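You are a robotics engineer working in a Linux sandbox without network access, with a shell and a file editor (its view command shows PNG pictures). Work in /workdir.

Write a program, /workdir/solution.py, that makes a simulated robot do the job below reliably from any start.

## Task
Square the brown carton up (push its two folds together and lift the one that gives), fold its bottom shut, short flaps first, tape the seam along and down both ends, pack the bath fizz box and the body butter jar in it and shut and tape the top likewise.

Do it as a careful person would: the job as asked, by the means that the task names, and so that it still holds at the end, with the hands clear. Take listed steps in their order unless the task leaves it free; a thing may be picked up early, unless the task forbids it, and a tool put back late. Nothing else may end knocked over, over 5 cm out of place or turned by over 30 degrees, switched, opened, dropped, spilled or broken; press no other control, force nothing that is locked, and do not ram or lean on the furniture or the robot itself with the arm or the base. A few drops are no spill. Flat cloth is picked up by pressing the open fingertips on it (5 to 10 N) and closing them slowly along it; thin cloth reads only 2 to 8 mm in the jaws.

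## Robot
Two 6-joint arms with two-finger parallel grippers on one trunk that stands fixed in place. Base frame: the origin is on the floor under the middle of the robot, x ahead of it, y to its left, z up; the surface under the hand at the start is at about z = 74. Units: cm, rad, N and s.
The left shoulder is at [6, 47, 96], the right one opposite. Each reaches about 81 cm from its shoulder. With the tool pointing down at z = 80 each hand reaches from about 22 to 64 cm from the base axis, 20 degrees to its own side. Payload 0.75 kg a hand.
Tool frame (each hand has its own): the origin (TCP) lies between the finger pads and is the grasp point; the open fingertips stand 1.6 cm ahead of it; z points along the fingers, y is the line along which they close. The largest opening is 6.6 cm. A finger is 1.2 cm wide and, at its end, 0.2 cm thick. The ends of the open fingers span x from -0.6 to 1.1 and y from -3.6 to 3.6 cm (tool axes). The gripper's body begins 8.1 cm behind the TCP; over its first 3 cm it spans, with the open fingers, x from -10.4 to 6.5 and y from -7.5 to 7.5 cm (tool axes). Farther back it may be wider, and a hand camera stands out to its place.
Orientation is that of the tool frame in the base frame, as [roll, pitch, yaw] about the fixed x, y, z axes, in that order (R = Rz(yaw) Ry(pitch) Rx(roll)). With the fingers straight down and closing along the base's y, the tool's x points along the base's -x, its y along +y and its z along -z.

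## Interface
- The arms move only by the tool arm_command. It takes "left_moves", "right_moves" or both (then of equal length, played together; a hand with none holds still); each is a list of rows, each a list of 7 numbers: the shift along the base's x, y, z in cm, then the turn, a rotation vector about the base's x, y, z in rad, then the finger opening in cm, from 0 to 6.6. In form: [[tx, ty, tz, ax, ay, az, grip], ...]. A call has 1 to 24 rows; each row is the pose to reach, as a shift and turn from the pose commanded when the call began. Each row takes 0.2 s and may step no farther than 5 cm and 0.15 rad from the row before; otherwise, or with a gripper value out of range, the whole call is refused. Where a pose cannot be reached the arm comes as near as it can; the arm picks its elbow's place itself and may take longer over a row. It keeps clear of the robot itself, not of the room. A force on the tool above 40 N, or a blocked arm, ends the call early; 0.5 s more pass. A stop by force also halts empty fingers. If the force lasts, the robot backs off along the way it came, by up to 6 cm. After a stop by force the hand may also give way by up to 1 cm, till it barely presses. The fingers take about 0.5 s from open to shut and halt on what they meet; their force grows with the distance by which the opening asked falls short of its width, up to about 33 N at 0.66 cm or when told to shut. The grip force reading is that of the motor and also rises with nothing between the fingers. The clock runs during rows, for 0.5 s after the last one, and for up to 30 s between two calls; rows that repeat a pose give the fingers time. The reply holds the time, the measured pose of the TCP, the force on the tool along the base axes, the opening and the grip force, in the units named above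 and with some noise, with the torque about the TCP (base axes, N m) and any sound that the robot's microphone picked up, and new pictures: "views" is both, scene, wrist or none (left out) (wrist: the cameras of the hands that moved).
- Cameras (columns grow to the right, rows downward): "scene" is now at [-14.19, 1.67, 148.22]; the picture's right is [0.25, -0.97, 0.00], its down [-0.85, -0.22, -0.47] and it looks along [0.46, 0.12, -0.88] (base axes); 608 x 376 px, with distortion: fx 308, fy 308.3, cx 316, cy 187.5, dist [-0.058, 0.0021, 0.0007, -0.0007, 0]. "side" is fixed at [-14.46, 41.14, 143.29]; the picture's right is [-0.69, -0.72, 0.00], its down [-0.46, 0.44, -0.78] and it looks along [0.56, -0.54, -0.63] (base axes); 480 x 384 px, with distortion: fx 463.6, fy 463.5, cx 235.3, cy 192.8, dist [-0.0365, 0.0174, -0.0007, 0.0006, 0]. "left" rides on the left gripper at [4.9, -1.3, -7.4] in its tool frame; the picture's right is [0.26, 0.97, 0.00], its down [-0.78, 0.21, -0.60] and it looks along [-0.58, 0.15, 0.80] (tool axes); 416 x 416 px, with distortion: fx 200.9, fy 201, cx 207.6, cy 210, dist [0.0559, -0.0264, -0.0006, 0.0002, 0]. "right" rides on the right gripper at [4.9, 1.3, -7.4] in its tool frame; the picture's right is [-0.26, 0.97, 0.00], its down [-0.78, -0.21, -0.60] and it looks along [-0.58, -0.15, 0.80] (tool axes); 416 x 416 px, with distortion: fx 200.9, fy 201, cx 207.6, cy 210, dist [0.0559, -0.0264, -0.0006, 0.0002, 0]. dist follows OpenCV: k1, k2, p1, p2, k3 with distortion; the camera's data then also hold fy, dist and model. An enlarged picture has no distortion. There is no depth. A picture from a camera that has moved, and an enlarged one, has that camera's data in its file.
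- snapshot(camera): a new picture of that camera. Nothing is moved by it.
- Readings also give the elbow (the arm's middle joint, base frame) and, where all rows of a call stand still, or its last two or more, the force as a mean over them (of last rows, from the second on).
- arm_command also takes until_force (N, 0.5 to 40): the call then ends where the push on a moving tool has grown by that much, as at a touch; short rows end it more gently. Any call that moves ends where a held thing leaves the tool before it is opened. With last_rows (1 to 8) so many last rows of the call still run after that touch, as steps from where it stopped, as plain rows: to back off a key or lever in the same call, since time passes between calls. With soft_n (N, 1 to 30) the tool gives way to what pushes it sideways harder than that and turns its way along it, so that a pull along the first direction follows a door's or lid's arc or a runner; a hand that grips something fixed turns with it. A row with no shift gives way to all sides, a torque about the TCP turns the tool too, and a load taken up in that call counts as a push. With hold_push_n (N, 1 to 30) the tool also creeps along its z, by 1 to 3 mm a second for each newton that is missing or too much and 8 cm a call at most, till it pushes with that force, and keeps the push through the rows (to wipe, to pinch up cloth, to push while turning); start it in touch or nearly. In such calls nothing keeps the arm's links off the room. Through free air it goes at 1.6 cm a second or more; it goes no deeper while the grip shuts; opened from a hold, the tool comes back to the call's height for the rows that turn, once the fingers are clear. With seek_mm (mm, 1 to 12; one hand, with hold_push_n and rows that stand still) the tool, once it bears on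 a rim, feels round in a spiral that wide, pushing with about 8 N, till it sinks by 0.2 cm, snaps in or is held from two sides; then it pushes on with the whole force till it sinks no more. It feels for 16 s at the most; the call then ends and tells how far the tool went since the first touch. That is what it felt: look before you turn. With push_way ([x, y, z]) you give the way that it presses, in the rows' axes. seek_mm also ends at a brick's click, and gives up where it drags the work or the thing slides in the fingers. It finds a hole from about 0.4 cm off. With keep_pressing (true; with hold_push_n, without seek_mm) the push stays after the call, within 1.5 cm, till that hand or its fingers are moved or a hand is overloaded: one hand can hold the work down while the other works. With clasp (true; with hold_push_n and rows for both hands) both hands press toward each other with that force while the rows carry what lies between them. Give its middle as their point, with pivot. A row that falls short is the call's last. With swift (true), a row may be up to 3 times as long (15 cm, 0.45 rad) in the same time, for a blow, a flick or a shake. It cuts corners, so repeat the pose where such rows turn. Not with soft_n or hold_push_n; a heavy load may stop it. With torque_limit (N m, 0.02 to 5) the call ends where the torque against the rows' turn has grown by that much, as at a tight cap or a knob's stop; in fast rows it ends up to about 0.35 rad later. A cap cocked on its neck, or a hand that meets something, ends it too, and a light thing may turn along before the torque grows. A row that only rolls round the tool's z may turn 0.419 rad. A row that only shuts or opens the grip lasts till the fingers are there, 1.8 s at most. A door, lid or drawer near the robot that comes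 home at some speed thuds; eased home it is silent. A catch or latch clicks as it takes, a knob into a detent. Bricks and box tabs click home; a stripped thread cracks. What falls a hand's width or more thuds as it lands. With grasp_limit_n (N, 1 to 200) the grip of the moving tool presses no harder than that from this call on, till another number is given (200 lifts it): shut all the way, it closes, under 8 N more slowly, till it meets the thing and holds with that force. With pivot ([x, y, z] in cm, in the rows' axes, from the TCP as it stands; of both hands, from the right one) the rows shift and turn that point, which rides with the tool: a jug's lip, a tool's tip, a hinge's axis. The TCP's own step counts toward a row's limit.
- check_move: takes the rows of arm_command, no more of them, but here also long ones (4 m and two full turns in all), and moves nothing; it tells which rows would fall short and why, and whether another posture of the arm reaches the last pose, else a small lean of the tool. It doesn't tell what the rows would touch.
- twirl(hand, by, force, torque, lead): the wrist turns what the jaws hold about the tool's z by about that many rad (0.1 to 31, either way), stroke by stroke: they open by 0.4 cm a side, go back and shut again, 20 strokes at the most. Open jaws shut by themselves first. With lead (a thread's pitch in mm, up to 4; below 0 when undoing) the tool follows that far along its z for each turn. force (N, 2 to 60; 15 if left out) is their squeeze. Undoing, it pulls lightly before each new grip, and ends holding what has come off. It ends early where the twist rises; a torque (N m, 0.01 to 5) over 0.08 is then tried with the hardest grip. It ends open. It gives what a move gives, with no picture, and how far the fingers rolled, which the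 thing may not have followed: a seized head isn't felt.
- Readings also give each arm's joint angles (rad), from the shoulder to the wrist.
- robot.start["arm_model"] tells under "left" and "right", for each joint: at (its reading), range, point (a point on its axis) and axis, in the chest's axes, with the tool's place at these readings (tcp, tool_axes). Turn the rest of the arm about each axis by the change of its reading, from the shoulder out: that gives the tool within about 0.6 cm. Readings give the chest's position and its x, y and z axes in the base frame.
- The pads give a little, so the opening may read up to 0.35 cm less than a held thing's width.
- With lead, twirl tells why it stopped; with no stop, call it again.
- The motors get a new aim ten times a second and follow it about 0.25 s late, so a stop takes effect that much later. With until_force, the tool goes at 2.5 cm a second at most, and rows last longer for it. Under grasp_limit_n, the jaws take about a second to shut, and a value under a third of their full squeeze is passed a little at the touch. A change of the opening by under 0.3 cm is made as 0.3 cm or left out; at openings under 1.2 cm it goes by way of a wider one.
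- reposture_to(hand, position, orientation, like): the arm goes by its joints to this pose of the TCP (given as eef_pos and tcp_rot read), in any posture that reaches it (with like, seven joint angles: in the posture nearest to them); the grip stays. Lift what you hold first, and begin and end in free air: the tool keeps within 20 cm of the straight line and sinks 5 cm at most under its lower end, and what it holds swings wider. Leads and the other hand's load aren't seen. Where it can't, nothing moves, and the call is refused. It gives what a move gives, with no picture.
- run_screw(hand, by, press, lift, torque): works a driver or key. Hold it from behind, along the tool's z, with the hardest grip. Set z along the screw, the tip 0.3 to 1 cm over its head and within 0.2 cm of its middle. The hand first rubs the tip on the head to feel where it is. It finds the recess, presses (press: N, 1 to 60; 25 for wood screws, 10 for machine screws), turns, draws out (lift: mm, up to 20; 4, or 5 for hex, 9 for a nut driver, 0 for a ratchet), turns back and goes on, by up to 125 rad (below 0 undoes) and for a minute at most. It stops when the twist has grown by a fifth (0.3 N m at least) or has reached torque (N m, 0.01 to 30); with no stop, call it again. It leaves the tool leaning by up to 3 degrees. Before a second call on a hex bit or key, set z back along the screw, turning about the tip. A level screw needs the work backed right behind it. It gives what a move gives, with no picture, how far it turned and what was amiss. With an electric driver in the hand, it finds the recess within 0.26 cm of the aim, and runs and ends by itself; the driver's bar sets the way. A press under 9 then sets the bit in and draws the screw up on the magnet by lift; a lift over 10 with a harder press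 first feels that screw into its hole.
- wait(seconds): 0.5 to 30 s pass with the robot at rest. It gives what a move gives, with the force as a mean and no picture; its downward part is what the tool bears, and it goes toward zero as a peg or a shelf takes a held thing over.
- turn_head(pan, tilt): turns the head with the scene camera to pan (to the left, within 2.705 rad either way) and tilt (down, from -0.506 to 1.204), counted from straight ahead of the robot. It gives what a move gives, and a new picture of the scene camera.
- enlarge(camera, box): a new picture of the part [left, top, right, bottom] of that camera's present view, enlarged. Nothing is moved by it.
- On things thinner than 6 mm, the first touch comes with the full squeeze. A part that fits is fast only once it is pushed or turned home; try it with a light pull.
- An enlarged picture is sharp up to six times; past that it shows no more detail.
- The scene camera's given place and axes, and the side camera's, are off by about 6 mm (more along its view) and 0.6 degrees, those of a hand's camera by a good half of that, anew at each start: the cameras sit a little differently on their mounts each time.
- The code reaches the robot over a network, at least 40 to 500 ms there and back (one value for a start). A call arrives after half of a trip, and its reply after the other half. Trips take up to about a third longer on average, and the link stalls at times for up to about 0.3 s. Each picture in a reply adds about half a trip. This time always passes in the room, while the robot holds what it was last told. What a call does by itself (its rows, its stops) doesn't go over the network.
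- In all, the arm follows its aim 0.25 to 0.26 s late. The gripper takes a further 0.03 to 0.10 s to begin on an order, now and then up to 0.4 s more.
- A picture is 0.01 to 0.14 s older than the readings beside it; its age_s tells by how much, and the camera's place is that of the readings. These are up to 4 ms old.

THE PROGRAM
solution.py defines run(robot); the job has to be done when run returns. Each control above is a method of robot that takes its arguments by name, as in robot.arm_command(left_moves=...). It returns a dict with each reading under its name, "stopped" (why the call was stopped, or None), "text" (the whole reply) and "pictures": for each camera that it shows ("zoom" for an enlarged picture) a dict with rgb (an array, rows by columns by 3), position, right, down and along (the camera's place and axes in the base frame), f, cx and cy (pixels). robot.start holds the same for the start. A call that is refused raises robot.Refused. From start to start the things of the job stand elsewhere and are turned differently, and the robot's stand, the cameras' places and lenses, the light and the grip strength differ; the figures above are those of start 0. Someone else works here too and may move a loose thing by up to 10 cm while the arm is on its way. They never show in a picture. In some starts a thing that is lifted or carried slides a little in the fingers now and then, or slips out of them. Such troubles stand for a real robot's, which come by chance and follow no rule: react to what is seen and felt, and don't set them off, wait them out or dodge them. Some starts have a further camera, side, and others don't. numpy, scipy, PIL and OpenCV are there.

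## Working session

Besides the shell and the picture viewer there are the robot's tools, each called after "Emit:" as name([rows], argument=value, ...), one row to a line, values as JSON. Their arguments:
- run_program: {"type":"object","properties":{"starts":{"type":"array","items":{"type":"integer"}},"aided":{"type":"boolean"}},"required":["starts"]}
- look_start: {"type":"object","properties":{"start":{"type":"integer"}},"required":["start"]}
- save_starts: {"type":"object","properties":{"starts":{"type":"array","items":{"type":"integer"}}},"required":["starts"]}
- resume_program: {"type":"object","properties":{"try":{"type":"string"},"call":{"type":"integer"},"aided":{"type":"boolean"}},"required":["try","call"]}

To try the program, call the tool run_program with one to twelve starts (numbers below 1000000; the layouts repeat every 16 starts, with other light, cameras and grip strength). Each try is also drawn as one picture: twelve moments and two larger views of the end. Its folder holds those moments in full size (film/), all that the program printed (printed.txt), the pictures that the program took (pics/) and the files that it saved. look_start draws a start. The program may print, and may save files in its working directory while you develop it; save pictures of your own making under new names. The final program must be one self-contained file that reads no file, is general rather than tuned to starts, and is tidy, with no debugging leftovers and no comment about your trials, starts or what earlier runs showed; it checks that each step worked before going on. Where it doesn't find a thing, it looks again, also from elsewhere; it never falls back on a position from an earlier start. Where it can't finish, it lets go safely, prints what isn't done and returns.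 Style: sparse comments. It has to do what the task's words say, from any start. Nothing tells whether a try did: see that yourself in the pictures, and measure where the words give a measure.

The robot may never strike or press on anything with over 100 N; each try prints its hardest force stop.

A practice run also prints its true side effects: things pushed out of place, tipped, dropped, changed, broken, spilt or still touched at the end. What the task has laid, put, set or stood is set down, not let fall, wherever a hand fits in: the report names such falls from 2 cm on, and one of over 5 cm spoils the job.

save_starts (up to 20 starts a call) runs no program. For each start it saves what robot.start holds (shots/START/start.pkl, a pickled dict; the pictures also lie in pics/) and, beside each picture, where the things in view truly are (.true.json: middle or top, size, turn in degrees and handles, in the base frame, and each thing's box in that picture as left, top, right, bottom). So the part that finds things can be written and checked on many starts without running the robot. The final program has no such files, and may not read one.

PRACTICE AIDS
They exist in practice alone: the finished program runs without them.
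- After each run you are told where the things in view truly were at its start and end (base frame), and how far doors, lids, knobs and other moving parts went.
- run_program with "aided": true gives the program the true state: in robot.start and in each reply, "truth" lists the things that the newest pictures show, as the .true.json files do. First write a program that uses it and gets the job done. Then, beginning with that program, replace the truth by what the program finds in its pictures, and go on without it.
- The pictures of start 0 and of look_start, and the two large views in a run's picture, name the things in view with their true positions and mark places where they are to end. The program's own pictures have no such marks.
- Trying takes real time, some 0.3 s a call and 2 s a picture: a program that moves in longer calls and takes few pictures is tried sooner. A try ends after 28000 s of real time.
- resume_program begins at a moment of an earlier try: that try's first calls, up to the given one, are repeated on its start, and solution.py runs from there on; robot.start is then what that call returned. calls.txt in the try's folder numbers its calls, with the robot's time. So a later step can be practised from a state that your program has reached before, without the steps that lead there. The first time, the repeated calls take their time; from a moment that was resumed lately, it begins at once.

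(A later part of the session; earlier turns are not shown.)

```bash
cd /workdir && sed -n 335,525p dev/job.py
```

```text
    def roll_over(self, first, goal, grasp, thumb, lean, force):
        """Clasps the long walls and turns the carton to the goal; a shut hand serves as a pivot."""
        rig, start = self.rig, self.carton
        angle, soft = goal.roll - first, first == LYING
        outline = np.array([(u, 0, z) for u in (-11.9 if soft else -4.5, 11.9) for z in (-10.85, 10.85)])
        wide = 8 * np.tan(np.radians(min(abs(start.skew), 35))) * (start.roll == LYING)

        def hands(share, lift, gap, end=goal):
            k = np.interp(share, (0, 1), ((start.roll - first) / angle, 1))
            A = turn(Z, start.yaw + (end.yaw - start.yaw) * share)
            Q = A @ turn(Y, first + angle * k)
            mid = start.mid + (end.mid - start.mid) * share + (lift - (outline @ Q[2]).min()) * Z + Q @ grasp
            poses = {}
            for h in HANDS:
                pivot = h == 'left' and not soft
                x = -Z if pivot else A @ turn(Y, thumb + angle * k) @ Z
                out, t = SIDE[h] * A @ Y, np.radians(np.interp(k, (0, 0.1, 0.85, 1), lean[h]))
                wall = out * (7.87 + gap + 0.6 * abs(np.sin(t))) - SIDE[h] * np.radians(end.skew) * 7.5 * A @ X
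                poses[h] = tip_at(mid + wall, frame(x * np.sin(t) - out * np.cos(t), x=x), 0 if pivot else 6.6)
            return poses

        rig.swing(hands(0, 14, 7), -1, **FAST)
        check_unmoved(start, self.look())
        self.both(hands(0, 0, 3.5 + wide / 2))
        rig.settle(*HANDS)
        self.both(hands(0, 0, 1.2), speed=4)
        gap = self.squeeze(lambda gap: hands(0, 0, gap), start.V, 0.4, -3, force)
        if gap is None:
            raise Trouble('the carton is not between the hands')
        pinch = self.pinch(start.V)
        self.both(hands(0, 3, gap), speed=4)
        for ks in np.linspace(0, 1, angle // 10 + 1)[1:].reshape(-1, 3):
            gap -= np.clip((pinch - self.pinch(start.V)) / 2, 0, 0.2) * soft
            lifts = np.interp(ks, (0.3, 0.5, 0.8, 1), (3, 3, 3, 1.3) if soft else (3, 7, 4, 3.1))
            self.both(*[hands(k, lift, gap) for k, lift in zip(ks, lifts)], speed=6, spin=0.35)
        self.carton = end = goal
        for lift in np.arange(lifts[-1] - 0.6, -2.5 if soft else 0, -0.4):
            self.both(hands(1, lift, gap), speed=3)
            if max(rig.lag(h)[2] for h in HANDS) > 0.05:
                break
        for _ in range(3 * soft):
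            c = self.eyes.carton(self.carton)
            if c is None or stands(c, goal, 0.8, 3, 1.8) or not stands(c, goal, 5, 14, 22):
                break
            new = Carton(end.mid + np.clip(goal.mid - c.mid, -3, 3), end.yaw + np.clip(goal.yaw - c.yaw, -6, 6),
                         goal.roll, end.skew - c.skew)
            self.both(hands(1, lift + 0.6, gap, end), hands(1, lift + 0.6, gap, new), hands(1, lift, gap, new), speed=2.5)
            end = new
        self.both(hands(1, lift, 3, end), speed=3)
        self.both(hands(1, 16, 7, end), speed=20)
        rig.swing({h: PARK[h, 1] for h in HANDS}, 1, **FAST)

    def stand_up(self):
        def stance():
            c = self.carton
            self.carton = c and self.eyes.stance(replace(c, roll=LYING), replace(c, roll=BOTTOM_UP))
            return self.carton

        goal = PLACE[BOTTOM_UP]
        if not stance():
            self.square_up()
        self.roll_over(LYING, goal, vec(-2, 0, 4.3), 90, {'left': (0, 0, 0, 0), 'right': (0, 0, 0, 0)}, 15)
        if not stands(seen('carton', stance()), goal, 3, 8, 5):
            raise Trouble('the carton does not stand square in its place')

    def turn_over(self):
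        def stance():
            """Its outline is the same either way up; the tape tells which."""
            guesses = [replace(self.carton, roll=roll, flaps=SHUT) for roll in (BOTTOM_UP, ON_END)]
            c = seen('carton', self.eyes.stance(*guesses))
            self.carton = c if c.roll == ON_END or self.eyes.taped(c) else replace(c, roll=TOP_UP, flaps=OPEN)
            return self.carton

        goal = Carton(vec(35.5, -6, TABLE), -18, TOP_UP)
        if stance().roll == BOTTOM_UP and self.carton.mid[0] < 30.5:
            self.make_room()
            self.retreat('left')
        if self.carton.roll != TOP_UP:
            self.roll_over(BOTTOM_UP, goal, vec(1, 0, 0), 17, {'left': (30, 25, 25, 48), 'right': (-12, -9, 15, 20)}, 20)
            if stance().roll != TOP_UP:
                raise Trouble('the carton does not stand top up')

    def splay(self):
        """Bends the long flaps outward; where one is out already, that hand holds the wall."""
        c = self.look(loose=(10, 25, 20, 20))
        out = {h: flap < -35 for h, flap in zip(HANDS, c.flaps)}

        def hands(angle, up=0.0):
            return {h: raised(on_long_flap(c, h, 0, 22, -1.8, -0.6) if out[h] else on_long_flap(c, h, angle, 22, off=-0.6), up)
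                    for h in HANDS}

        if all(out.values()):
            return
        first = np.clip(max(c.flaps[:2]) + 20, 20, 65 if any(out.values()) else 35)
        self.fly(hands(first, 8))
        check_unmoved(c, self.look())
        self.both(hands(first))
        self.rig.settle(*HANDS)
        self.both(*map(hands, np.linspace(first, -105, 10)[1:]), speed=7)
        self.both(hands(-80), hands(-50, 1), hands(-50, 9), speed=12)
        self.park()
        if max(self.look((-50, -50, *c.flaps[2:]), (15, 15, 0, 0)).flaps[:2]) > -35:
            raise Trouble('a long flap does not stay out')

    def shove(self, goal):
        """Takes the open carton by its long flaps and slides it to the goal."""
        def hands(k, r, opening):
            moved = replace(c, mid=c.mid + (goal.mid - c.mid) * k, yaw=c.yaw + (goal.yaw - c.yaw) * k)
            return {h: about_long_flap(moved, h, r, opening) for h in HANDS}

        self.splay()
        c = self.carton
        if stands(c, goal, 1.3, 5, 90):
            return
        self.fly({h: raised(pose, 4) for h, pose in hands(0, 11, 5).items()})
        check_unmoved(c, self.look())
        self.both(hands(0, 9.5, 5))
        self.rig.settle(*HANDS)
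        self.both(hands(0, 3.5, 5), speed=8)
        self.both(hands(0, 3.5, 0), grasp_limit_n=8)
        self.pause(1)
        self.both(*[hands(k, 3.5, 0) for k in (0.25, 0.5, 0.75, 1)], speed=4, spin=0.25)
        self.carton = replace(goal, flaps=c.flaps)
        self.both(*[hands(1, 3.5, 5)] * 3, hands(1, 11, 5), grasp_limit_n=200)
        self.park()
        if not stands(self.look(loose=(6, 6, 4, 4)), goal, 2.5, 8, 90):
            raise Trouble('the carton does not slide into place')

    def fold_short_flaps(self):
        """Ends with a left finger on each of them."""
        rig, c = self.rig, self.carton
        self.fly({'left': on_end(c, 'left', -13, 3, 13), 'right': on_end(c, 'right', 12.7, -4, 11, 1, 12)})
        check_unmoved(c, self.look())
        self.both({'left': on_end(c, 'left', -13, -0.5, 0.3), 'right': on_end(c, 'right', 12.7, -0.5, 5.9, 1, 12)})
        rig.settle(*HANDS)
        self.path('left', on_end(c, 'left', -11, -0.5, 0), speed=4)
        self.path('right', *[on_far_flap(c, a) for a in (0, 15, 30, 45, 60, 75, 90, 100)], speed=5)
        self.path('left', on_end(c, 'left', -11.8, -0.5, 1), on_end(c, 'left', -11.8, -0.3, 5.9), speed=8)
        self.path('left', *[on_near_flap(c, a) for a in range(0, 91, 15)], speed=5)
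        c = self.look((*c.flaps[:2], 85, 90))
        self.path('left', on_end(c, 'left', -3.6, 2.3, -0.9), on_end(c, 'left', -2.4, 2.3, -2), speed=4)
        c = self.look()
        self.path('left', on_end(c, 'left', -1.3, 2.3, -3.1), speed=4)
        self.path('right', on_end(c, 'right', 7, -1, 3, 5.6), on_end(c, 'right', 9, -8, 10, 5.6), speed=8)
        self.fly({'right': raised(astride(c, -50, 40, 4.5, 12, -2), 3)})
        if min(self.look((*c.flaps[:2], 90, 103), (4, 6, 20, 20)).flaps[2:]) < 45:
            raise Trouble('a short flap is not down')

    def fold_right_flap(self):
        """The right hand takes it by its far end, and stays on it."""
        rig, c = self.rig, self.carton
        start = c.flaps[1]
        self.fly({'right': raised(astride(c, start, -start, 4.5, 12, -2), 2)})
        self.path('right', astride(c, start, -start, 4.5, 10, -2))
        rig.settle('right')
        self.path('right', astride(c, start, -start, 4.5, ahead=-2), speed=6)
        self.path('right', astride(c, start, -start, 0, ahead=0.18), grasp_limit_n=4)
        self.pause(1)
        self.path('left', on_end(c, 'left', -1.3, 3.8, -3.1), speed=3)
        self.path('right', *[astride(c, a, np.interp(a, (-90, -10, 42), (90, 10, -8)), 0,
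                                     np.interp(a, (-25, 5), (5.7, 4.8)), 0.18) for a in np.linspace(start, 42, 9)], speed=6)
        c = self.look((c.flaps[0], 33, 90, 100))
        self.both({'left': on_end(c, 'left', -1.3, 3.6, -3.1), 'right': astride(c, 44, -6, 0, 4.8, 0.18)}, speed=3)
        way = ((46, -4, 1.8), (49, 0, 2.4), (52, 4, 3), (55, 9, 3.6), (58, 15, 4.2), (65, 24, 4.5), (78, 35, 4.5), (90, 35, 4.5))
        self.path('right', *[astride(c, *point, 4.9) for point in way], grasp_limit_n=200, speed=5)
        c = self.look((c.flaps[0], 75, 90, 90), (4, 20, 0, 0))
        self.path('right', astride(c, 90, 35, 2.5, 5, 0.8), speed=3)
        if self.look(loose=(4, 15, 0, 0)).flaps[1] < 60:
            raise Trouble('the right flap is not down')

    def fold_three_flaps(self):
        self.shove(PLACE[self.carton.roll])
        self.fold_short_flaps()
        self.fold_right_flap()
        c = self.carton
        self.path('left', on_end(c, 'left', -0.8, 3.6, -2, 4), on_end(c, 'left', -1.5, 3.6, 1, 4),
                  on_end(c, 'left', -3, 5, 9), speed=8)

    def fold_left_flap(self):
        self.fly({'left': raised(on_last_flap(self.carton, -62, r=10), 6)})
        c = self.look(loose=(10, 4, 0, 0))
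        self.path('left', on_last_flap(c, -75, r=9.5))
        self.path('left', *[on_last_flap(c, a) for a in range(-75, 91, 15)], speed=6)
        self.path('left', raised(on_last_flap(c, 90), -1), speed=3)
        c = self.look((88, 88, 90, 90), (15, 4, 0, 0))
        if c.flaps[0] < 45:
            raise Trouble('the left flap is not down')
        self.pinned = True
        self.bear_down()
        self.rig.shift('right', -0.4 * Z)
```

```bash
cd /workdir && cat dev/core.py dev/things.py
```

```text
from contextlib import suppress
from dataclasses import dataclass, replace

import cv2
import numpy as np
from scipy.optimize import least_squares
from scipy.spatial.transform import Rotation as Rot

HANDS = ('left', 'right')
X, Y, Z = np.eye(3)
TIP = 1.6
STIFFNESS = np.array([130, 300, 400, 45, 80, 30]) * 100


class Trouble(Exception):
    """A step that cannot be carried out."""


class Stopped(Trouble):
    """A move that ended on force."""


class Dropped(Trouble):
    """A held thing has left the fingers."""


def vec(*v):
    return np.array(v, float)


def unit(v):
    v = np.asarray(v, float)
    return v / np.linalg.norm(v)


def expm(w):
    return cv2.Rodrigues(np.asarray(w, float))[0]


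def logm(R):
    return Rot.from_matrix(R).as_rotvec()


def turn(axis, deg):
    return expm(unit(axis) * np.radians(deg))


def heading(deg):
    return turn(Z, deg) @ X


def frame(z, x=None, y=None):
    z = unit(z)
    if x is None:
        x = np.cross(y, z)
    x = unit(x - z * (x @ z))
    return np.column_stack([x, np.cross(z, x), z])


DOWN = frame(-Z, y=Y)


def about_y(a):
    return expm(Y * a)


def about_z(a):
    return expm(Z * a)


class Arm:
    """Kinematics of one arm, and the lag that friction gives its joints."""

    def __init__(self, start, side):
        model = start['arm_model'][side]
        self.used = [i for i, a in enumerate(model['axis']) if np.any(a)]
        points = np.array(model['point'])[self.used] + start['chest position']
        self.limits = np.array(model['range'])[self.used]
        self.shoulder = points[1]
        self.upper = np.linalg.norm(points[2] - points[1])
        self.fore = np.linalg.norm(points[4] - points[2])
        self.hand = np.linalg.norm(vec(*model['tcp']) + start['chest position'] - points[4])
        upper, ahead = points[2] - points[1], np.cross(model['axis'][self.used[1]], Z)
        self.crook = np.arctan2(upper @ ahead, upper[2]) - model['at'][self.used[1]]
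        self.sense = np.sign(model['axis'][0][2])
        self.grip = start[side + '_opening']
        self.trim = np.zeros((2, 6))
        self.load = None

    def links(self, q):
        """Elbow, wrist, and the tool's position and orientation."""
        s = self.sense
        base = about_z(s * q[0])
        fore = base @ about_y(q[1] + q[2])
        R = fore @ about_z(s * q[3]) @ about_y(q[4]) @ about_z(s * q[5])
        elbow = self.shoulder + self.upper * (base @ about_y(q[1] + self.crook))[:, 2]
        wrist = elbow + self.fore * fore[:, 2]
        return elbow, wrist, wrist + self.hand * R[:, 2], R

    def fk(self, q):
        return self.links(q)[2:]

    def ik(self, p, R, bend=1, roll=0.0):
        """Joints with the wrist bent the given way, or None. The last one may stop a little short."""
        w = p - self.hand * R[:, 2] - self.shoulder
        d, a, b = np.linalg.norm(w), self.upper, self.fore
        if not 10 < d < a + b - 0.5:
            return None
        aim, drop = np.arctan2(w[1], w[0]), np.arccos(w[2] / d)
        q2 = drop - np.arccos((a * a + d * d - b * b) / (2 * a * d)) - self.crook
        pitch = drop + np.arccos((b * b + d * d - a * a) / (2 * b * d))
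        M = (about_z(aim) @ about_y(pitch)).T @ R
        s = self.sense
        q = vec(s * aim, q2, pitch - q2, s * np.arctan2(bend * M[1, 2], bend * M[0, 2]),
                bend * np.arccos(np.clip(M[2, 2], -1, 1)), s * np.arctan2(bend * M[2, 1], -bend * M[2, 0]))
        limit = self.limits[5, 1] - 0.05
        q[5] = np.clip(min((k for k in q[5] + 2 * np.pi * np.arange(-1, 2) if abs(k) < limit + 0.35),
                           key=lambda k: abs(k - roll)), -limit, limit)
        return q if self.slack(q) > 0.04 else None

    def within(self, p, R, grip):
        """Draws a pose that is a little too far away back toward the shoulder."""
        back = unit(self.shoulder + self.hand * R[:, 2] - p)
        for d in np.arange(0, 4, 0.25):
            if self.nearest(p + (d - 0.25) * back, R, self.q) is not None:
                return p + d * back, R, grip
        return p, R, grip

    def slack(self, q):
        return min((q - self.limits[:, 0]).min(), (self.limits[:, 1] - q).min())

    def nearest(self, p, R, q):
        found = [s for s in (self.ik(p, R, 1, q[5]), self.ik(p, R, -1, q[5])) if s is not None]
        return min(found, key=lambda s: np.abs(s - q).max(), default=None)

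    def sag(self, q):
        """How far the joints give under what the hand carries."""
        if not self.load:
            return 0
        weight, point = self.load
        heights = np.array([p[2] + R[2] @ point for p, R in map(self.fk, q + np.eye(7, 6) / 1e4)])
        return 1e4 * (heights[:6] - heights[6]) * weight / STIFFNESS

    def lag_band(self, q):
        reach = np.hypot(*(self.links(q)[1] - self.shoulder)[:2])
        return vec((-4, 1, -3, -6, -5, -6), (3, 8 + 0.8 * reach, 17, 3, 6, 4)) / 1e3 + self.trim


class Rig:
    """Cartesian moves of both arms, with their friction made up for."""

    def __init__(self, robot):
        self.robot = robot
        self.read = robot.start
        self.heard = ''
        self.cams = dict(robot.start.get('pictures') or {})
        self.arm = {h: Arm(robot.start, h) for h in HANDS}
        for h in HANDS:
            self.sync(h)

    def pos(self, h):
        return vec(*self.read[h + '_eef_pos'])

    def rot(self, h):
        return Rot.from_euler('xyz', self.read[h + '_tcp_rot']).as_matrix()

    def tip(self, h):
        return self.pos(h) + TIP * self.rot(h)[:, 2]

    def joints(self, h):
        return np.array(self.read[h + '_joint angles'])[self.arm[h].used]

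    def force(self, h):
        return vec(*self.read[h + '_force'])

    def opening(self, h):
        return self.read[h + '_opening']

    def lag(self, h):
        return self.pos(h) - self.arm[h].p

    def take(self, reply):
        if 'left_eef_pos' in reply:
            self.read = reply
        self.cams.update(reply.get('pictures') or {})
        self.heard += str(reply.get('heard') or '')
        return reply

    def sync(self, h):
        """After a stop the arm holds where it is."""
        a = self.arm[h]
        a.q = self.joints(h)
        a.off = np.mean(a.lag_band(a.q), axis=0)
        a.p, a.R = a.fk(a.q)
        a.sent = a.fk(a.q - a.off + a.sag(a.q))

    def repose(self, h, q=None):
        """Goes to these joints by the robot's own means; the commanded pose is then known."""
        a = self.arm[h]
        q = self.joints(h) if q is None else q
        p, R = a.fk(q)
        like = np.zeros(7)
        like[a.used] = q
        self.take(self.robot.reposture_to(hand=h, position=p.tolist(), like=like.tolist(),
                                          orientation=Rot.from_matrix(R).as_euler('xyz').tolist()))
        self.sync(h)
        a.sent, a.off = (p, R), a.q - q

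    def stretch(self, start, aim, speed, spin, free):
        """Joints, row by row: along a straight line, or (`free`) by the joints."""
        ends = {h: self.arm[h].fk(q) for h, q in start.items()}
        swing = {h: logm(aim[h][1] @ ends[h][1].T) for h in start}

        def joints(h, k, near):
            a, (p, R) = self.arm[h], ends[h]
            if free:
                q = a.ik(*aim[h][:2], np.sign(start[h][4]), start[h][5])
                q = None if q is None else start[h] + (q - start[h]) * k
            else:
                q = a.nearest(p + (aim[h][0] - p) * k, expm(swing[h] * k) @ R, near)
            if q is None:
                raise Trouble(f'the {h} hand cannot reach {np.round(aim[h][0])}')
            return q

        n = max(max(np.linalg.norm(aim[h][0] - ends[h][0]) / speed,
                    np.linalg.norm(swing[h]) / spin) for h in start)
        n = max(1, int(np.ceil(n / 0.2 - 1e-3)))
        rows, done, todo = [start], 0.0, [k / n for k in range(n, 0, -1)]
        while todo:
            row = {h: joints(h, todo[-1], rows[-1][h]) for h in start}
            if max(np.abs(row[h] - rows[-1][h]).max() for h in start) < 0.22:
                rows.append(row)
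                done = todo.pop()
            elif todo[-1] - done > 0.002:
                todo.append((done + todo[-1]) / 2)
            else:
                raise Trouble('a wrist would have to flip over')
        return rows[1:]

    def plan(self, paths, speed, spin, free):
        """Rows of (aim, joints, lag, pose to send, grip) for each hand."""
        rows = {h: [] for h in paths}
        last = {h: (self.arm[h].p, self.arm[h].R, self.arm[h].grip) for h in paths}
        q, off = ({h: getattr(self.arm[h], key) for h in paths} for key in ('q', 'off'))
        for step in zip(*paths.values()):
            last = {h: self.arm[h].within(*(old if new is None else new for new, old in zip(s, last[h])))
                    for h, s in zip(paths, step)}
            for row in self.stretch(dict(q), last, speed, spin, free):
                for h, new in row.items():
                    a = self.arm[h]
                    low, high = a.lag_band(new)
                    off[h] = np.clip(off[h] - 6 * (new - q[h]), np.minimum(low, off[h]), np.maximum(high, off[h]))
                    q[h] = new
                    rows[h].append((a.fk(new), new, off[h], a.fk(new - off[h] + a.sag(new)), last[h][2]))
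        return rows

    def move(self, paths, speed=14.0, spin=0.55, free=False, **options):
        """Follows lists of (position, orientation, grip), None for 'as it is'. False if stopped."""
        for h in paths if free else ():
            self.arm[h].trim[:] = 0
        rows = self.plan(paths, min(speed, 20), min(spin, 0.65), free)
        sent = {h: self.arm[h].sent for h in rows}
        ready = []
        for step in zip(*rows.values()):
            step = dict(zip(rows, step))
            swing = {h: logm(r[3][1] @ sent[h][1].T) for h, r in step.items()}
            n = int(max(max(np.linalg.norm(r[3][0] - sent[h][0]) / 4.9, np.linalg.norm(swing[h]) / 0.148)
                        for h, r in step.items())) + 1
            for k in range(1, n + 1):
                ready.append({h: (*r[:3], (sent[h][0] + (r[3][0] - sent[h][0]) * k / n,
                                           expm(swing[h] * k / n) @ sent[h][1]), *r[4:])
                              for h, r in step.items()})
            sent = {h: r[3] for h, r in step.items()}
        for i in range(0, len(ready), 24):
            part = ready[i:i + 24]
            moves = {h + '_moves': [[*(r[h][3][0] - self.arm[h].sent[0]).tolist(),
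                                     *logm(r[h][3][1] @ self.arm[h].sent[1].T).tolist(),
                                     float(np.clip(r[h][4], 0, 6.6))] for r in part] for h in rows}
            reply = self.take(self.robot.arm_command(**moves, **options))
            for h, r in part[-1].items():
                a = self.arm[h]
                (a.p, a.R), a.q, a.off, a.sent, a.grip = r
            short = [h for h in rows if any(k.startswith(h + ' hand out of reach') for k in reply)]
            if reply['stopped'] or short:
                for h in HANDS if reply['stopped'] else short:
                    self.sync(h)
                return False
        return True

    def swing(self, poses, bend, **options):
        """Goes by the joints to poses with the wrists bent the given way."""
        before, after = {}, {}
        for h, (p, R, grip) in poses.items():
            a = self.arm[h]
            q = a.ik(p, R, bend)
            if q is None:
                raise Trouble(f'the {h} hand cannot reach {np.round(p)}')
            if a.q[4] * bend < 0:
                ways = np.clip((bend * vec(-0.3, 0.3) - a.q[4]) / (q[4] - a.q[4]), 0, 1)
                near, after[h] = (a.q + (q - a.q) * k for k in ways)
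                before[h] = [(*a.fk(near), grip)]
        if before:
            self.move(before, free=True, **options)
        for h, q in after.items():
            self.repose(h, q)
        return self.move({h: [pose] for h, pose in poses.items()}, free=True, **options)

    def go(self, h, p=None, R=None, grip=None, **options):
        return self.move({h: [(p, R, grip)]}, **options)

    def shift(self, h, d, **options):
        return self.go(h, self.arm[h].p + d, **options)

    def settle(self, *hands):
        """In free air: takes up what the hands are still off their aims."""
        for h in hands:
            a = self.arm[h]
            now = self.joints(h)
            band, lag = a.lag_band(now), a.off + now - a.q
            for edge, out in enumerate((-1, 1)):
                beyond = out * (lag - band[edge])
                a.trim[edge] += out * np.where(beyond > 0, beyond, beyond / 2 * (out * (a.off - band[edge]) > -1e-4))
            a.q, a.off = now, lag
        self.move({h: [(None, None, None)] for h in hands})


def project(cam, points):
    d = np.asarray(points, float) - cam['position']
    depth = np.maximum(d @ cam['along'], 1)
    x, y = d @ cam['right'] / depth, d @ cam['down'] / depth
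    if 'dist' in cam:
        k1, k2, p1, p2, k3 = cam['dist']
        r2 = np.minimum(x * x + y * y, 2)
        s = 1 + k1 * r2 + k2 * r2 ** 2 + k3 * r2 ** 3
        x, y = (x * s + 2 * p1 * x * y + p2 * (r2 + 2 * x * x),
                y * s + p1 * (r2 + 2 * y * y) + 2 * p2 * x * y)
    return np.stack([cam['cx'] + cam['f'] * x, cam['cy'] + cam.get('fy', cam['f']) * y], -1)


TABLE = 74.0
SIDE = {'left': 1, 'right': -1}
LYING, BOTTOM_UP, ON_END, TOP_UP = 0, 90, 180, 270
OPEN, SHUT = (0, 0, 0, 0), (90, 90, 90, 90)
ROLLER, GRIP, HELD_AT = vec(23.5, -3.4, 0), vec(5, 0, 0.2), vec(3.7, 0, -0.4)
TIPPED = turn(X, 180) @ turn(Y, 52)


def wrap(deg, period=360):
    return (deg + period / 2) % period - period / 2


def bearing(v):
    return np.degrees(np.arctan2(v[1], v[0]))


@dataclass
class Flat:
    """The flat carton; yaw points from the short panel on top to the long one."""
    mid: np.ndarray
    yaw: float


@dataclass
class Carton:
    """The opened carton. Flaps are the upper left, right, far and near one; 90 is shut."""
    mid: np.ndarray
    yaw: float
    roll: float
    skew: float = 0.0
    flaps: tuple = OPEN

    @property
    def U(self):
        return heading(self.yaw)

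    @property
    def V(self):
        return heading(self.yaw + 90)

    def at(self, u, v, h):
        """A point along, across and above the middle of the rim."""
        return self.mid + u * self.U + v * self.V + (h + (15.8 if self.roll == BOTTOM_UP else 8.4)) * Z


@dataclass
class Good:
    """A thing to pack: the middle of its top, the heading of its length, and its height."""
    top: np.ndarray
    yaw: float
    height: float


def swept(angle, r, off):
    """Inward and upward place of a point r along a flap and `off` outside it."""
    a = np.radians(angle)
    return r * np.sin(a) - off * np.cos(a), r * np.cos(a) + off * np.sin(a)
```

```bash
cd /workdir && cat dev/vision.py; cat fin.sh
```

```text
PLATE = vec(-24, 17.77, 60.36, 83.3)


def backproject(cam, pixel, z):
    """Where the ray through a pixel meets a level plane."""
    xy = (np.asarray(pixel, float) - (cam['cx'], cam['cy'])) / cam['f']
    xy = xy / (1 + cam.get('dist', [0])[0] * np.sum(xy ** 2, -1, keepdims=True))
    ray = cam['along'] + xy[..., :1] * cam['right'] + xy[..., 1:] * cam['down']
    return cam['position'] + ray * (z - cam['position'][2]) / np.minimum(ray[..., 2:], -0.01)


def remounted(cam, error, head):
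    """The camera as it truly sits, given its mount's error in the axes of the head's picture."""
    C = np.column_stack([head['right'], head['down'], head['along']])
    R = expm(C @ error[3:] / 100)
    return {**cam, 'position': cam['position'] + C @ error[:3], **{k: R @ cam[k] for k in ('right', 'down', 'along')}}


def plate_edges(plate):
    """Points on the free edges of the plate that the arms stand on, with the outward direction."""
    rear, front, side, top = plate
    points = [((front, y, top), X) for y in np.linspace(-34, 34, 50)]
    points += [((rear, s * y, top), -X) for y in np.linspace(10, 55, 25) for s in (1, -1)]
    points += [((x, s * side, top), s * Y) for x in np.linspace(-21, -2, 25) for s in (1, -1)]
    return np.array(points, float).transpose(1, 0, 2)


def edge_marks(cam, seen_from, reach):
    """Where the plate's colour ends, searched across each expected edge."""
    points, out = plate_edges(PLATE)
    pixels = project(seen_from, points)
    along = project(seen_from, points + np.cross(Z, out)) - pixels
    normals = along[:, ::-1] * (-1, 1) / np.linalg.norm(along, axis=1, keepdims=True)
    normals *= np.sign(np.sum(normals * (project(seen_from, points + out) - pixels), 1, keepdims=True))
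    steps = np.arange(-reach - 2, reach + 2.1, 0.25)
    grid = (pixels[:, None] + steps[:, None] * normals[:, None]).astype(np.float32)
    strips = cv2.remap(cv2.GaussianBlur(cam['rgb'].astype(np.float32), (0, 0), 0.6), grid, None, cv2.INTER_LINEAR)
    change = np.linalg.norm(strips - strips[:, :8].mean(1, keepdims=True), axis=2)
    slope = np.maximum(change[:, 6:] - change[:, :-6], 0) * (np.maximum.accumulate(change, 1)[:, :-6] < 22)
    peak = slope ** 4
    marks = pixels + normals * (peak @ steps[3:-3] / (peak.sum(1) + 1e-9))[:, None]
    inside = np.all((grid > 2) & (grid < vec(*cam['rgb'].shape[1::-1]) - 3), axis=(1, 2))
    return marks, normals, inside & (slope.max(1) > 18) & ((points - cam['position']) @ cam['along'] > 20)


def mount_error(pictures):
    error, points = np.zeros(6), plate_edges(PLATE)[0]
    for reach in (12, 4):
        found = [edge_marks(cam, remounted(cam, error, cam), reach) for cam in pictures]

        def misses(e):
            return np.concatenate([np.sum((project(remounted(cam, e, cam), points) - marks) * normals, 1)[good]
                                   for cam, (marks, normals, good) in zip(pictures, found)] + [e / 5])

        error = least_squares(misses, error, loss='soft_l1', f_scale=0.3).x
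    return error


def ramp(x, edge, width):
    return np.clip((x - edge) / width, -1, 1)


def log_colours(rgb):
    return np.log(cv2.GaussianBlur(rgb.astype(np.float32), (0, 0), 0.9) + 6)


def table_colour(cam):
    """The colour of the table, which is the least red thing there, as this camera sees it."""
    points = np.array([(x, y, TABLE) for x in range(22, 57) for y in range(-45, 36)])
    u, v = project(cam, points[(points - cam['position']) @ cam['along'] > 15]).astype(int).T
    inside = (u >= 0) & (v >= 0) & (u < cam['rgb'].shape[1]) & (v < cam['rgb'].shape[0])
    logs = log_colours(cam['rgb'])[v[inside], u[inside]]
    logs = logs[logs[:, 1] > np.median(logs[:, 1]) - 0.4]
    red = logs[:, 0] - logs[:, 1]
    return np.median(logs[red < np.percentile(red, 15) + 0.05], axis=0)


class Picture:
    """Compares models, which are lists of (material, corners of a convex part), with a picture."""

    def __init__(self, cam, table):
        self.cam = cam
        r, g, b = np.moveaxis(log_colours(cam['rgb']) - table, 2, 0)
        red, yellow, light = r - g, g - b, np.maximum(np.maximum(r, b) - 0.15, g)
        warm = np.minimum(ramp(red, 0.16, 0.05), ramp(yellow, 0, 0.05))
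        scarlet = np.minimum(ramp(red - 0.6 * np.maximum(yellow, 0), 0.5, 0.1), ramp(yellow, -0.27, 0.05))
        lit = yellow + 0.3 * np.minimum(light, 0)
        gold = np.minimum(np.minimum(warm, -scarlet), np.maximum(ramp(lit - red / 4, 0.35, 0.08), ramp(lit - red, 0.02, 0.05)))
        pale = np.minimum(np.minimum(ramp(red - yellow, 0.13, 0.05), -ramp(yellow, 0.01, 0.04)), -scarlet)
        robot = (light < -0.4) & (pale > -0.5) & (red < 0.3) | (light < -1.7)

        def rating(shows, hides):
            """1 where a pixel shows the material, 0 where it shows what may hide it, else down to -1."""
            return np.where(robot | hides, 0, shows).astype(np.float32)

        self.light, self.hue = light, np.dstack([red, yellow])
        self.rating = {'card': rating(warm, scarlet > 0),
                       'red': rating(scarlet, False),
                       'tape': rating(np.maximum(gold, np.minimum(warm, -0.15)), scarlet > 0),
                       'jar': rating(np.maximum(gold, np.minimum(np.maximum(warm, pale), -0.3)), False),
                       'box': rating(pale, gold > 0)}

    def cover(self, model, grown=1.0):
        """The ratings of the pixels that the model covers; later parts hide earlier ones."""
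        pixels = project(self.cam, np.concatenate([corners for _, corners in model]))
        pixels += (grown - 1) * (pixels - pixels.mean(0))
        size = self.cam['rgb'].shape[1::-1]
        low, high = (np.clip(edge, 0, size).astype(int) for edge in (pixels.min(0), pixels.max(0) + 2))
        if np.any(high <= low):
            return np.zeros(0)
        canvas, materials = np.zeros((high - low)[::-1], np.uint8), list(self.rating)
        pixels = np.clip((pixels - low) * 16, -1e5, 1e5).astype(np.int32)
        for material, corners in model:
            part, pixels = pixels[:len(corners)], pixels[len(corners):]
            cv2.fillConvexPoly(canvas, cv2.convexHull(part), materials.index(material) + 1 if material else 0, shift=4)
        return np.concatenate([self.rating[m][low[1]:high[1], low[0]:high[0]][canvas == materials.index(m) + 1]
                               for m in {m for m, _ in model if m}])

    def fit(self, model, start, spread, trust=15, rounds=24):
        """Evolves the model's parameters to the best match, drawn to `start` by `trust`."""
        scale = np.diag(spread)[:, np.nonzero(spread)[0]]
        rng, at, shape = np.random.default_rng(0), np.zeros(scale.shape[1]), np.eye(scale.shape[1])

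        def score(x):
            return self.cover(model(*(start + scale @ x))).sum() - trust * x @ x

        for _ in range(rounds):
            steps = rng.standard_normal((12 + 3 * len(at), len(at))) @ shape.T
            steps = np.r_[steps, -steps]
            best = steps[np.argsort([-score(at + step) for step in steps])[:len(steps) // 5]]
            at += best.mean(0)
            shape = np.linalg.cholesky(0.4 * shape @ shape.T + 0.6 * best.T @ best / len(best))
        return start + scale @ at

    def match(self, model):
        """The shares of the model's outline that the picture bears out and denies, and of its fringe that looks alike."""
        inner, outer = self.cover(model), self.cover(model, 1.25)
        shown = np.sum(inner > 0.5)
        return vec(shown, np.sum(inner < -0.7), (np.sum(outer > 0.5) - shown) / 0.56) / max(len(inner), 1)

    def sample(self, values, points):
        pixels = project(self.cam, points).astype(np.float32)
        return cv2.remap(values, pixels, None, cv2.INTER_LINEAR, borderMode=cv2.BORDER_REPLICATE)

    def blobs(self, material, z, width, rightmost=-70):
        """Middles of the patches of a material on the table that are at least so many cm wide, largest first."""
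        points = backproject(self.cam, np.dstack(np.indices(self.light.shape)[::-1]), z)
        green = (np.abs(self.hue).max(2) < 0.05) & np.all(np.abs(points[..., :2] - (37, -12)) < (21, 58), 2)
        green = cv2.erode(green.astype(np.uint8), np.ones((5, 5)))
        if not green.any():
            return []
        table = cv2.fillConvexPoly(green, cv2.convexHull(cv2.findNonZero(green)), 1)
        kernel = np.ones((int(width * self.cam['f'] / 100),) * 2)
        mask = cv2.morphologyEx(table * (self.rating[material] > 0) * (points[..., 1] > rightmost), cv2.MORPH_CLOSE, kernel)
        n, labels = cv2.connectedComponents(cv2.morphologyEx(mask, cv2.MORPH_OPEN, kernel))
        return [patch.mean(0) for patch in sorted((points[labels == k] for k in range(1, n)), key=len, reverse=True)]


def block(xs, ys, zs):
    return np.array([(x, y, z) for x in xs for y in ys for z in zs], float)


def drum(x, y, radius, zs):
    return np.array([(x, y, z) + radius * heading(a) for a in range(0, 360, 15) for z in zs])


def placed(model, p, R):
    return [(material, p + corners @ R.T) for material, corners in model]


GOODS = {'box': (block((-6.25, 6.25), (-2.4, 2.4), (-5, 0)), 5.0), 'jar': (drum(0, 0, 2.8, (-5.4, 0)), 5.4)}
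GUN = [(None, np.r_[drum(12.9, 2.6, 5.6, (-2.7,)), block((4, 24), (-3, 2), (-2.7,))]),
       ('red', block((-5.9, 6.8), (-1, 1.2), (-1.55, 1.55))),
       ('tape', np.r_[block((17.7,), (5.1,), (-2.4, 2.4)), block((22.4,), (-4,), (-2.4, 2.4))]),
       ('tape', drum(23.5, -3.4, 1.2, (-2.4, 2.4))),
       ('tape', drum(12.9, 2.6, 5.4, (-2.4, 2.4))),
       ('red', drum(12.9, 2.6, 3.6, (2.4,)))]


def gun_model(p, R, eye):
    return placed(GUN if (eye - p) @ R[:, 2] > 0 else GUN[1:-1] + GUN[:1], p, R)


def good_model(name):
    return lambda x, y, yaw, top: placed([(name, GOODS[name][0])], vec(x, y, top), turn(Z, yaw))


def flat_model(x, y, yaw, rise):
    low = block((-18.1, 3), (-11.7, 11.7), (0.2,))
    high = block((-3, 18.1), (-11.7, 11.7), (0.8 + max(rise, 0),))
    return placed([('card', np.r_[low, high, high - (0, 0, 0.6)])], vec(x, y, TABLE), turn(Z, yaw))


def carton_model(c):
    if c.roll in (LYING, ON_END):
        long, short, tube = turn(c.U, c.skew) @ Z, c.V, c.U
        mid = c.mid + (10.68 * long[2] + 0.2) * Z
    else:
        long, short, tube = c.U, heading(c.yaw + 90 + c.skew), Z
        mid = c.at(0, 0, -3.9)
    model = []
    for out, along, angle, (far, half, hinge) in zip((short, -short, long, -long), (long, long, short, short), c.flaps,
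                                                     2 * [(7.85, 10.7, 4.3)] + 2 * [(10.85, 7.7, 3.9)]):
        wall, ends = mid + far * out, np.array([[-half], [half]]) * along
        inside, up = swept(angle, 7.6, 0)
        foot, crease = wall - (4.5 if c.roll == TOP_UP else hinge + 7.6) * tube, wall + hinge * tube
        tip = crease - (inside + 0.15) * out + up * tube
        model += [('card', np.r_[foot + ends, crease + ends]), ('card', np.r_[crease + 0.97 * ends, tip + 0.97 * ends])]
    if c.roll == TOP_UP:
        model.append(('card', c.mid + block((-10.7, 10.7), (-7.7, 7.7), (0.6,)) @ np.array([long, short, tube])))
    return model


def carton_family(guess, loose=OPEN):
    """Cartons like the guess: how to make one from its parameters, their start and their spread."""
    def carton(x, y, yaw, skew, *flaps):
        return Carton(vec(x, y, TABLE), yaw, guess.roll, skew, flaps)

    soft = guess.roll != TOP_UP and guess.flaps[2] < 45
    return carton, vec(*guess.mid[:2], guess.yaw, guess.skew * soft, *guess.flaps), vec(1.5, 1.5, 6, 6 * soft, *loose)


class Eyes:
    """Finds the things of the job with the head's camera. What is not found comes back as None."""

    def __init__(self, rig):
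        self.rig = rig
        self.error = self.table = self.head = self.last = None

    def shot(self, reply, name):
        return self.rig.take(reply)['pictures'][name]

    def turn_head(self, pan=0.0, tilt=0.85):
        self.head = self.shot(self.rig.robot.turn_head(pan=pan, tilt=tilt), 'scene')
        return self.head

    def calibrate(self):
        self.error = mount_error([self.turn_head(pan, 1.2) for pan in (0.7, -0.7, 0.0)] + [self.turn_head()])
        self.table = {'scene': table_colour(self.head),
                      'left': table_colour(self.shot(self.rig.robot.snapshot(camera='left'), 'left'))}

    def picture(self, cam):
        return Picture(remounted(cam, self.error, self.head), self.table['scene'])

    def zoom(self, point, half):
        size = vec(*self.head['rgb'].shape[1::-1])
        half = min(half * self.head['f'] / ((point - self.head['position']) @ self.head['along']), size[1] / 2)
        mid = np.clip(project(self.head, point), half, size - half)
        box = np.r_[mid - half, mid + half].astype(int).tolist()
        return self.picture(self.shot(self.rig.robot.enlarge(camera='scene', box=box), 'zoom'))

    def find(self, model, guess, spread, yaws, limits, patch):
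        """Fits a model, whose parameters begin with x, y and yaw: at the guess, anywhere, and with the head turned."""
        def best(picture, starts, scale, *options):
            fits = [picture.fit(model, start, np.multiply(spread, scale), *options) for start in starts]
            return sorted(fits, key=lambda found: -picture.cover(model(*found)).sum())

        def turned(start):
            return [vec(*start[:2], start[2] + yaw, *guess[3:]) for yaw in yaws]

        def refine(start):
            corners = np.concatenate([part for _, part in model(*start)])
            self.last = picture = self.zoom((corners.min(0) + corners.max(0)) / 2, 9 + np.ptp(corners, axis=0).max() / 2.5)
            found = picture.fit(model, start, spread)
            if np.linalg.norm(found[:2] - start[:2]) > 2.5 or abs(found[2] - start[2]) > 10 or not fits(found):
                found = best(picture, turned(found), 1.5, 4)[0]
            return found if fits(found) else None

        def fits(found):
            shown, denied, fringe = self.last.match(model(*found))
            return shown > limits[0] and denied < limits[1] and fringe < 0.35

        found = None if np.isnan(guess[0]) else refine(guess)
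        for pan in (0.0, 0.35, -0.35):
            if found is None:
                whole = self.picture(self.turn_head(pan))
                for blob in whole.blobs(*patch)[:4]:
                    if found is None:
                        rough = np.r_[2, 2, 2, np.zeros(len(guess) - 3)]
                        found = refine(best(whole, turned(vec(*blob[:2], guess[2])), rough, 2, 9)[0])
                if pan:
                    self.turn_head()
        return found

    def flat(self, guess=None):
        start = vec(*guess.mid[:2], guess.yaw, 0) if guess else vec(np.nan, np.nan, 0, 0)
        found = self.find(flat_model, start, (2, 2, 8, 0.1), (0, 45, 90, 135), (0.5, 0.06), ('card', TABLE, 4))
        if found is None:
            return None
        x, y, yaw, rise = found
        slots = [self.last.sample(self.last.light, vec(x, y, TABLE + 0.8 + max(rise, 0)) + (
            block(side * np.linspace(2, 4, 21), (-10, -8, -6, 6, 8, 10), (0,)) @ turn(Z, yaw).T).reshape(21, 6, 3))
                 for side in (-1, 1)]
        depths = [np.mean(np.median(s, 0) - s.min(0)) for s in slots]
        return Flat(vec(x, y, TABLE), wrap(yaw + 180 * (depths[1] > depths[0])))

    def carton(self, guess, loose=OPEN):
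        """`loose` tells by how many degrees each flap may be off the guess."""
        carton, start, spread = carton_family(guess, loose)
        found = self.find(lambda *x: carton_model(carton(*x)), start, spread, (-60, -30, 0, 30, 60), (0.25, 0.13),
                          ('card', TABLE + 10, 4))
        return None if found is None else carton(*found)

    def stance(self, *guesses):
        """The carton, whichever of these ways it stands."""
        picture = self.zoom(guesses[0].mid + 9 * Z, 26)
        fits = [carton(*picture.fit(lambda *x: carton_model(carton(*x)), start, 2.5 * spread, 4))
                for carton, start, spread in map(carton_family, guesses)]
        fits.sort(key=lambda c: -picture.cover(carton_model(c)).sum())
        return self.carton(fits[0]) or self.carton(fits[1])

    def gun(self, guess=None):
        """The gun on the table, as the place of its handle and its axes."""
        def pose(x, y, yaw):
            return vec(x, y, TABLE + 2.9), turn(Z, yaw)

        start = vec(*guess[0][:2], bearing(guess[1][:, 0])) if guess else vec(np.nan, np.nan, 0)
        found = self.find(lambda *x: placed(GUN, *pose(*x)), start, (1.5, 1.5, 8), range(0, 360, 45), (0.35, 0.12),
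                          ('red', TABLE + 3.5, 1.5))
        return None if found is None else pose(*found)

    def gun_stays(self, gun):
        return self.zoom(gun[0] + gun[1] @ vec(9, 1.5, 0), 19).match(placed(GUN, *gun))[1] < 0.2

    def held_gun(self, p, R):
        """The gun in a hand at this pose, in the hand's axes."""
        def pose(*x):
            G = TIPPED @ expm(np.radians(x[3:]))
            return TIPPED @ x[:3] - G @ HELD_AT, G

        def model(*x):
            origin, G = pose(*x)
            return gun_model(p + R @ origin, R @ G, self.head['position'])

        picture = self.zoom(p + R @ TIPPED @ vec(5, 1.5, 0), 19)
        for wider in (1, 3):
            found = picture.fit(model, np.zeros(6), (wider, 0.3, 0.4 * wider, 2.5, 4 * wider, 2), 70)
            shown, denied, _ = picture.match(model(*found))
            if shown > 0.3 and denied < 0.12:
                return pose(*found)

    def good(self, name, guess=None):
        height = GOODS[name][1]
        start = vec(*guess.top[:2], guess.yaw, guess.top[2]) if guess else vec(np.nan, np.nan, 0, TABLE + 0.9 + height)
        found = self.find(good_model(name), start, (0.8, 0.8, 8 * (name == 'box'), 0),
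                          (0, 45, 90, 135) if name == 'box' else (0,), (0.25, 0.2), (name, TABLE + 4, 1.4, -25))
        return None if found is None else Good(vec(*found[:2], found[3]), found[2], height)

    def close_up(self, name, guess):
        """A thing under the left hand, placed as that hand reads places."""
        cam = self.shot(self.rig.robot.snapshot(camera='left'), 'left')
        picture, model = Picture(cam, self.table['left']), good_model(name)
        found = picture.fit(model, vec(*guess.top[:2], guess.yaw, guess.top[2]), (1, 1, 3 * (name == 'box'), 0.4), 100)
        shown, denied, _ = picture.match(model(*found))
        if shown > 0.35 and denied < 0.25 and np.linalg.norm(found[:2] - guess.top[:2]) < 2.5:
            return Good(vec(*found[:2], found[3]), found[2], guess.height)

    def packed(self, name, c):
        """The thing where it shows inside the open carton."""
        picture, height = self.zoom(c.at(0, 0, 0), 21), GOODS[name][1]
        points = np.array([[c.at(u, v, -2.6) for u in np.arange(-3, 10, 0.5)] for v in np.arange(-6.5, 7, 0.5)])
        shown = (picture.sample(picture.rating[name], points) > 0) & (picture.sample(picture.light, points) > -0.3)
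        if shown.sum() < 8:
            return None
        walls = [(None, corners) for _, corners in carton_model(c)[2:4] + carton_model(c)[6:8]]
        start = points[shown].mean(0) - 3 * c.U * (name == 'box')
        x, y, yaw, top = picture.fit(lambda *x: good_model(name)(*x) + walls,
                                     vec(*start[:2], c.yaw, TABLE + 0.7 + height), (1.5, 1, 4, 0), 5)
        return Good(vec(x, y, top), yaw, height)

    def taped(self, c):
        """Whether a strip shows on both sides of the seam and down the near end."""
        picture = self.zoom(c.at(0, 0, -3), 21)
        places = [(u, 0.8) for u in range(-9, 10, 2)] + [(-10.9, -1), (-10.9, -2)]
        hues = picture.sample(picture.hue, [[c.at(u, v, h) for v in (-0.6, 0.6, -6, -5, 5, 6)] for u, h in places])
        contrast = np.linalg.norm(hues[:, :2] - np.median(hues[:, 2:], 1, keepdims=True), axis=2)
        return np.sum(contrast < 0.045) < 3 and contrast[-2:].min() > 0.1
#!/bin/bash
cd /workdir; cat dev/core.py dev/things.py dev/vision.py dev/job.py > solution.py; python3 -c "import ast;ast.parse(open('solution.py').read())"; wc -l solution.py
```

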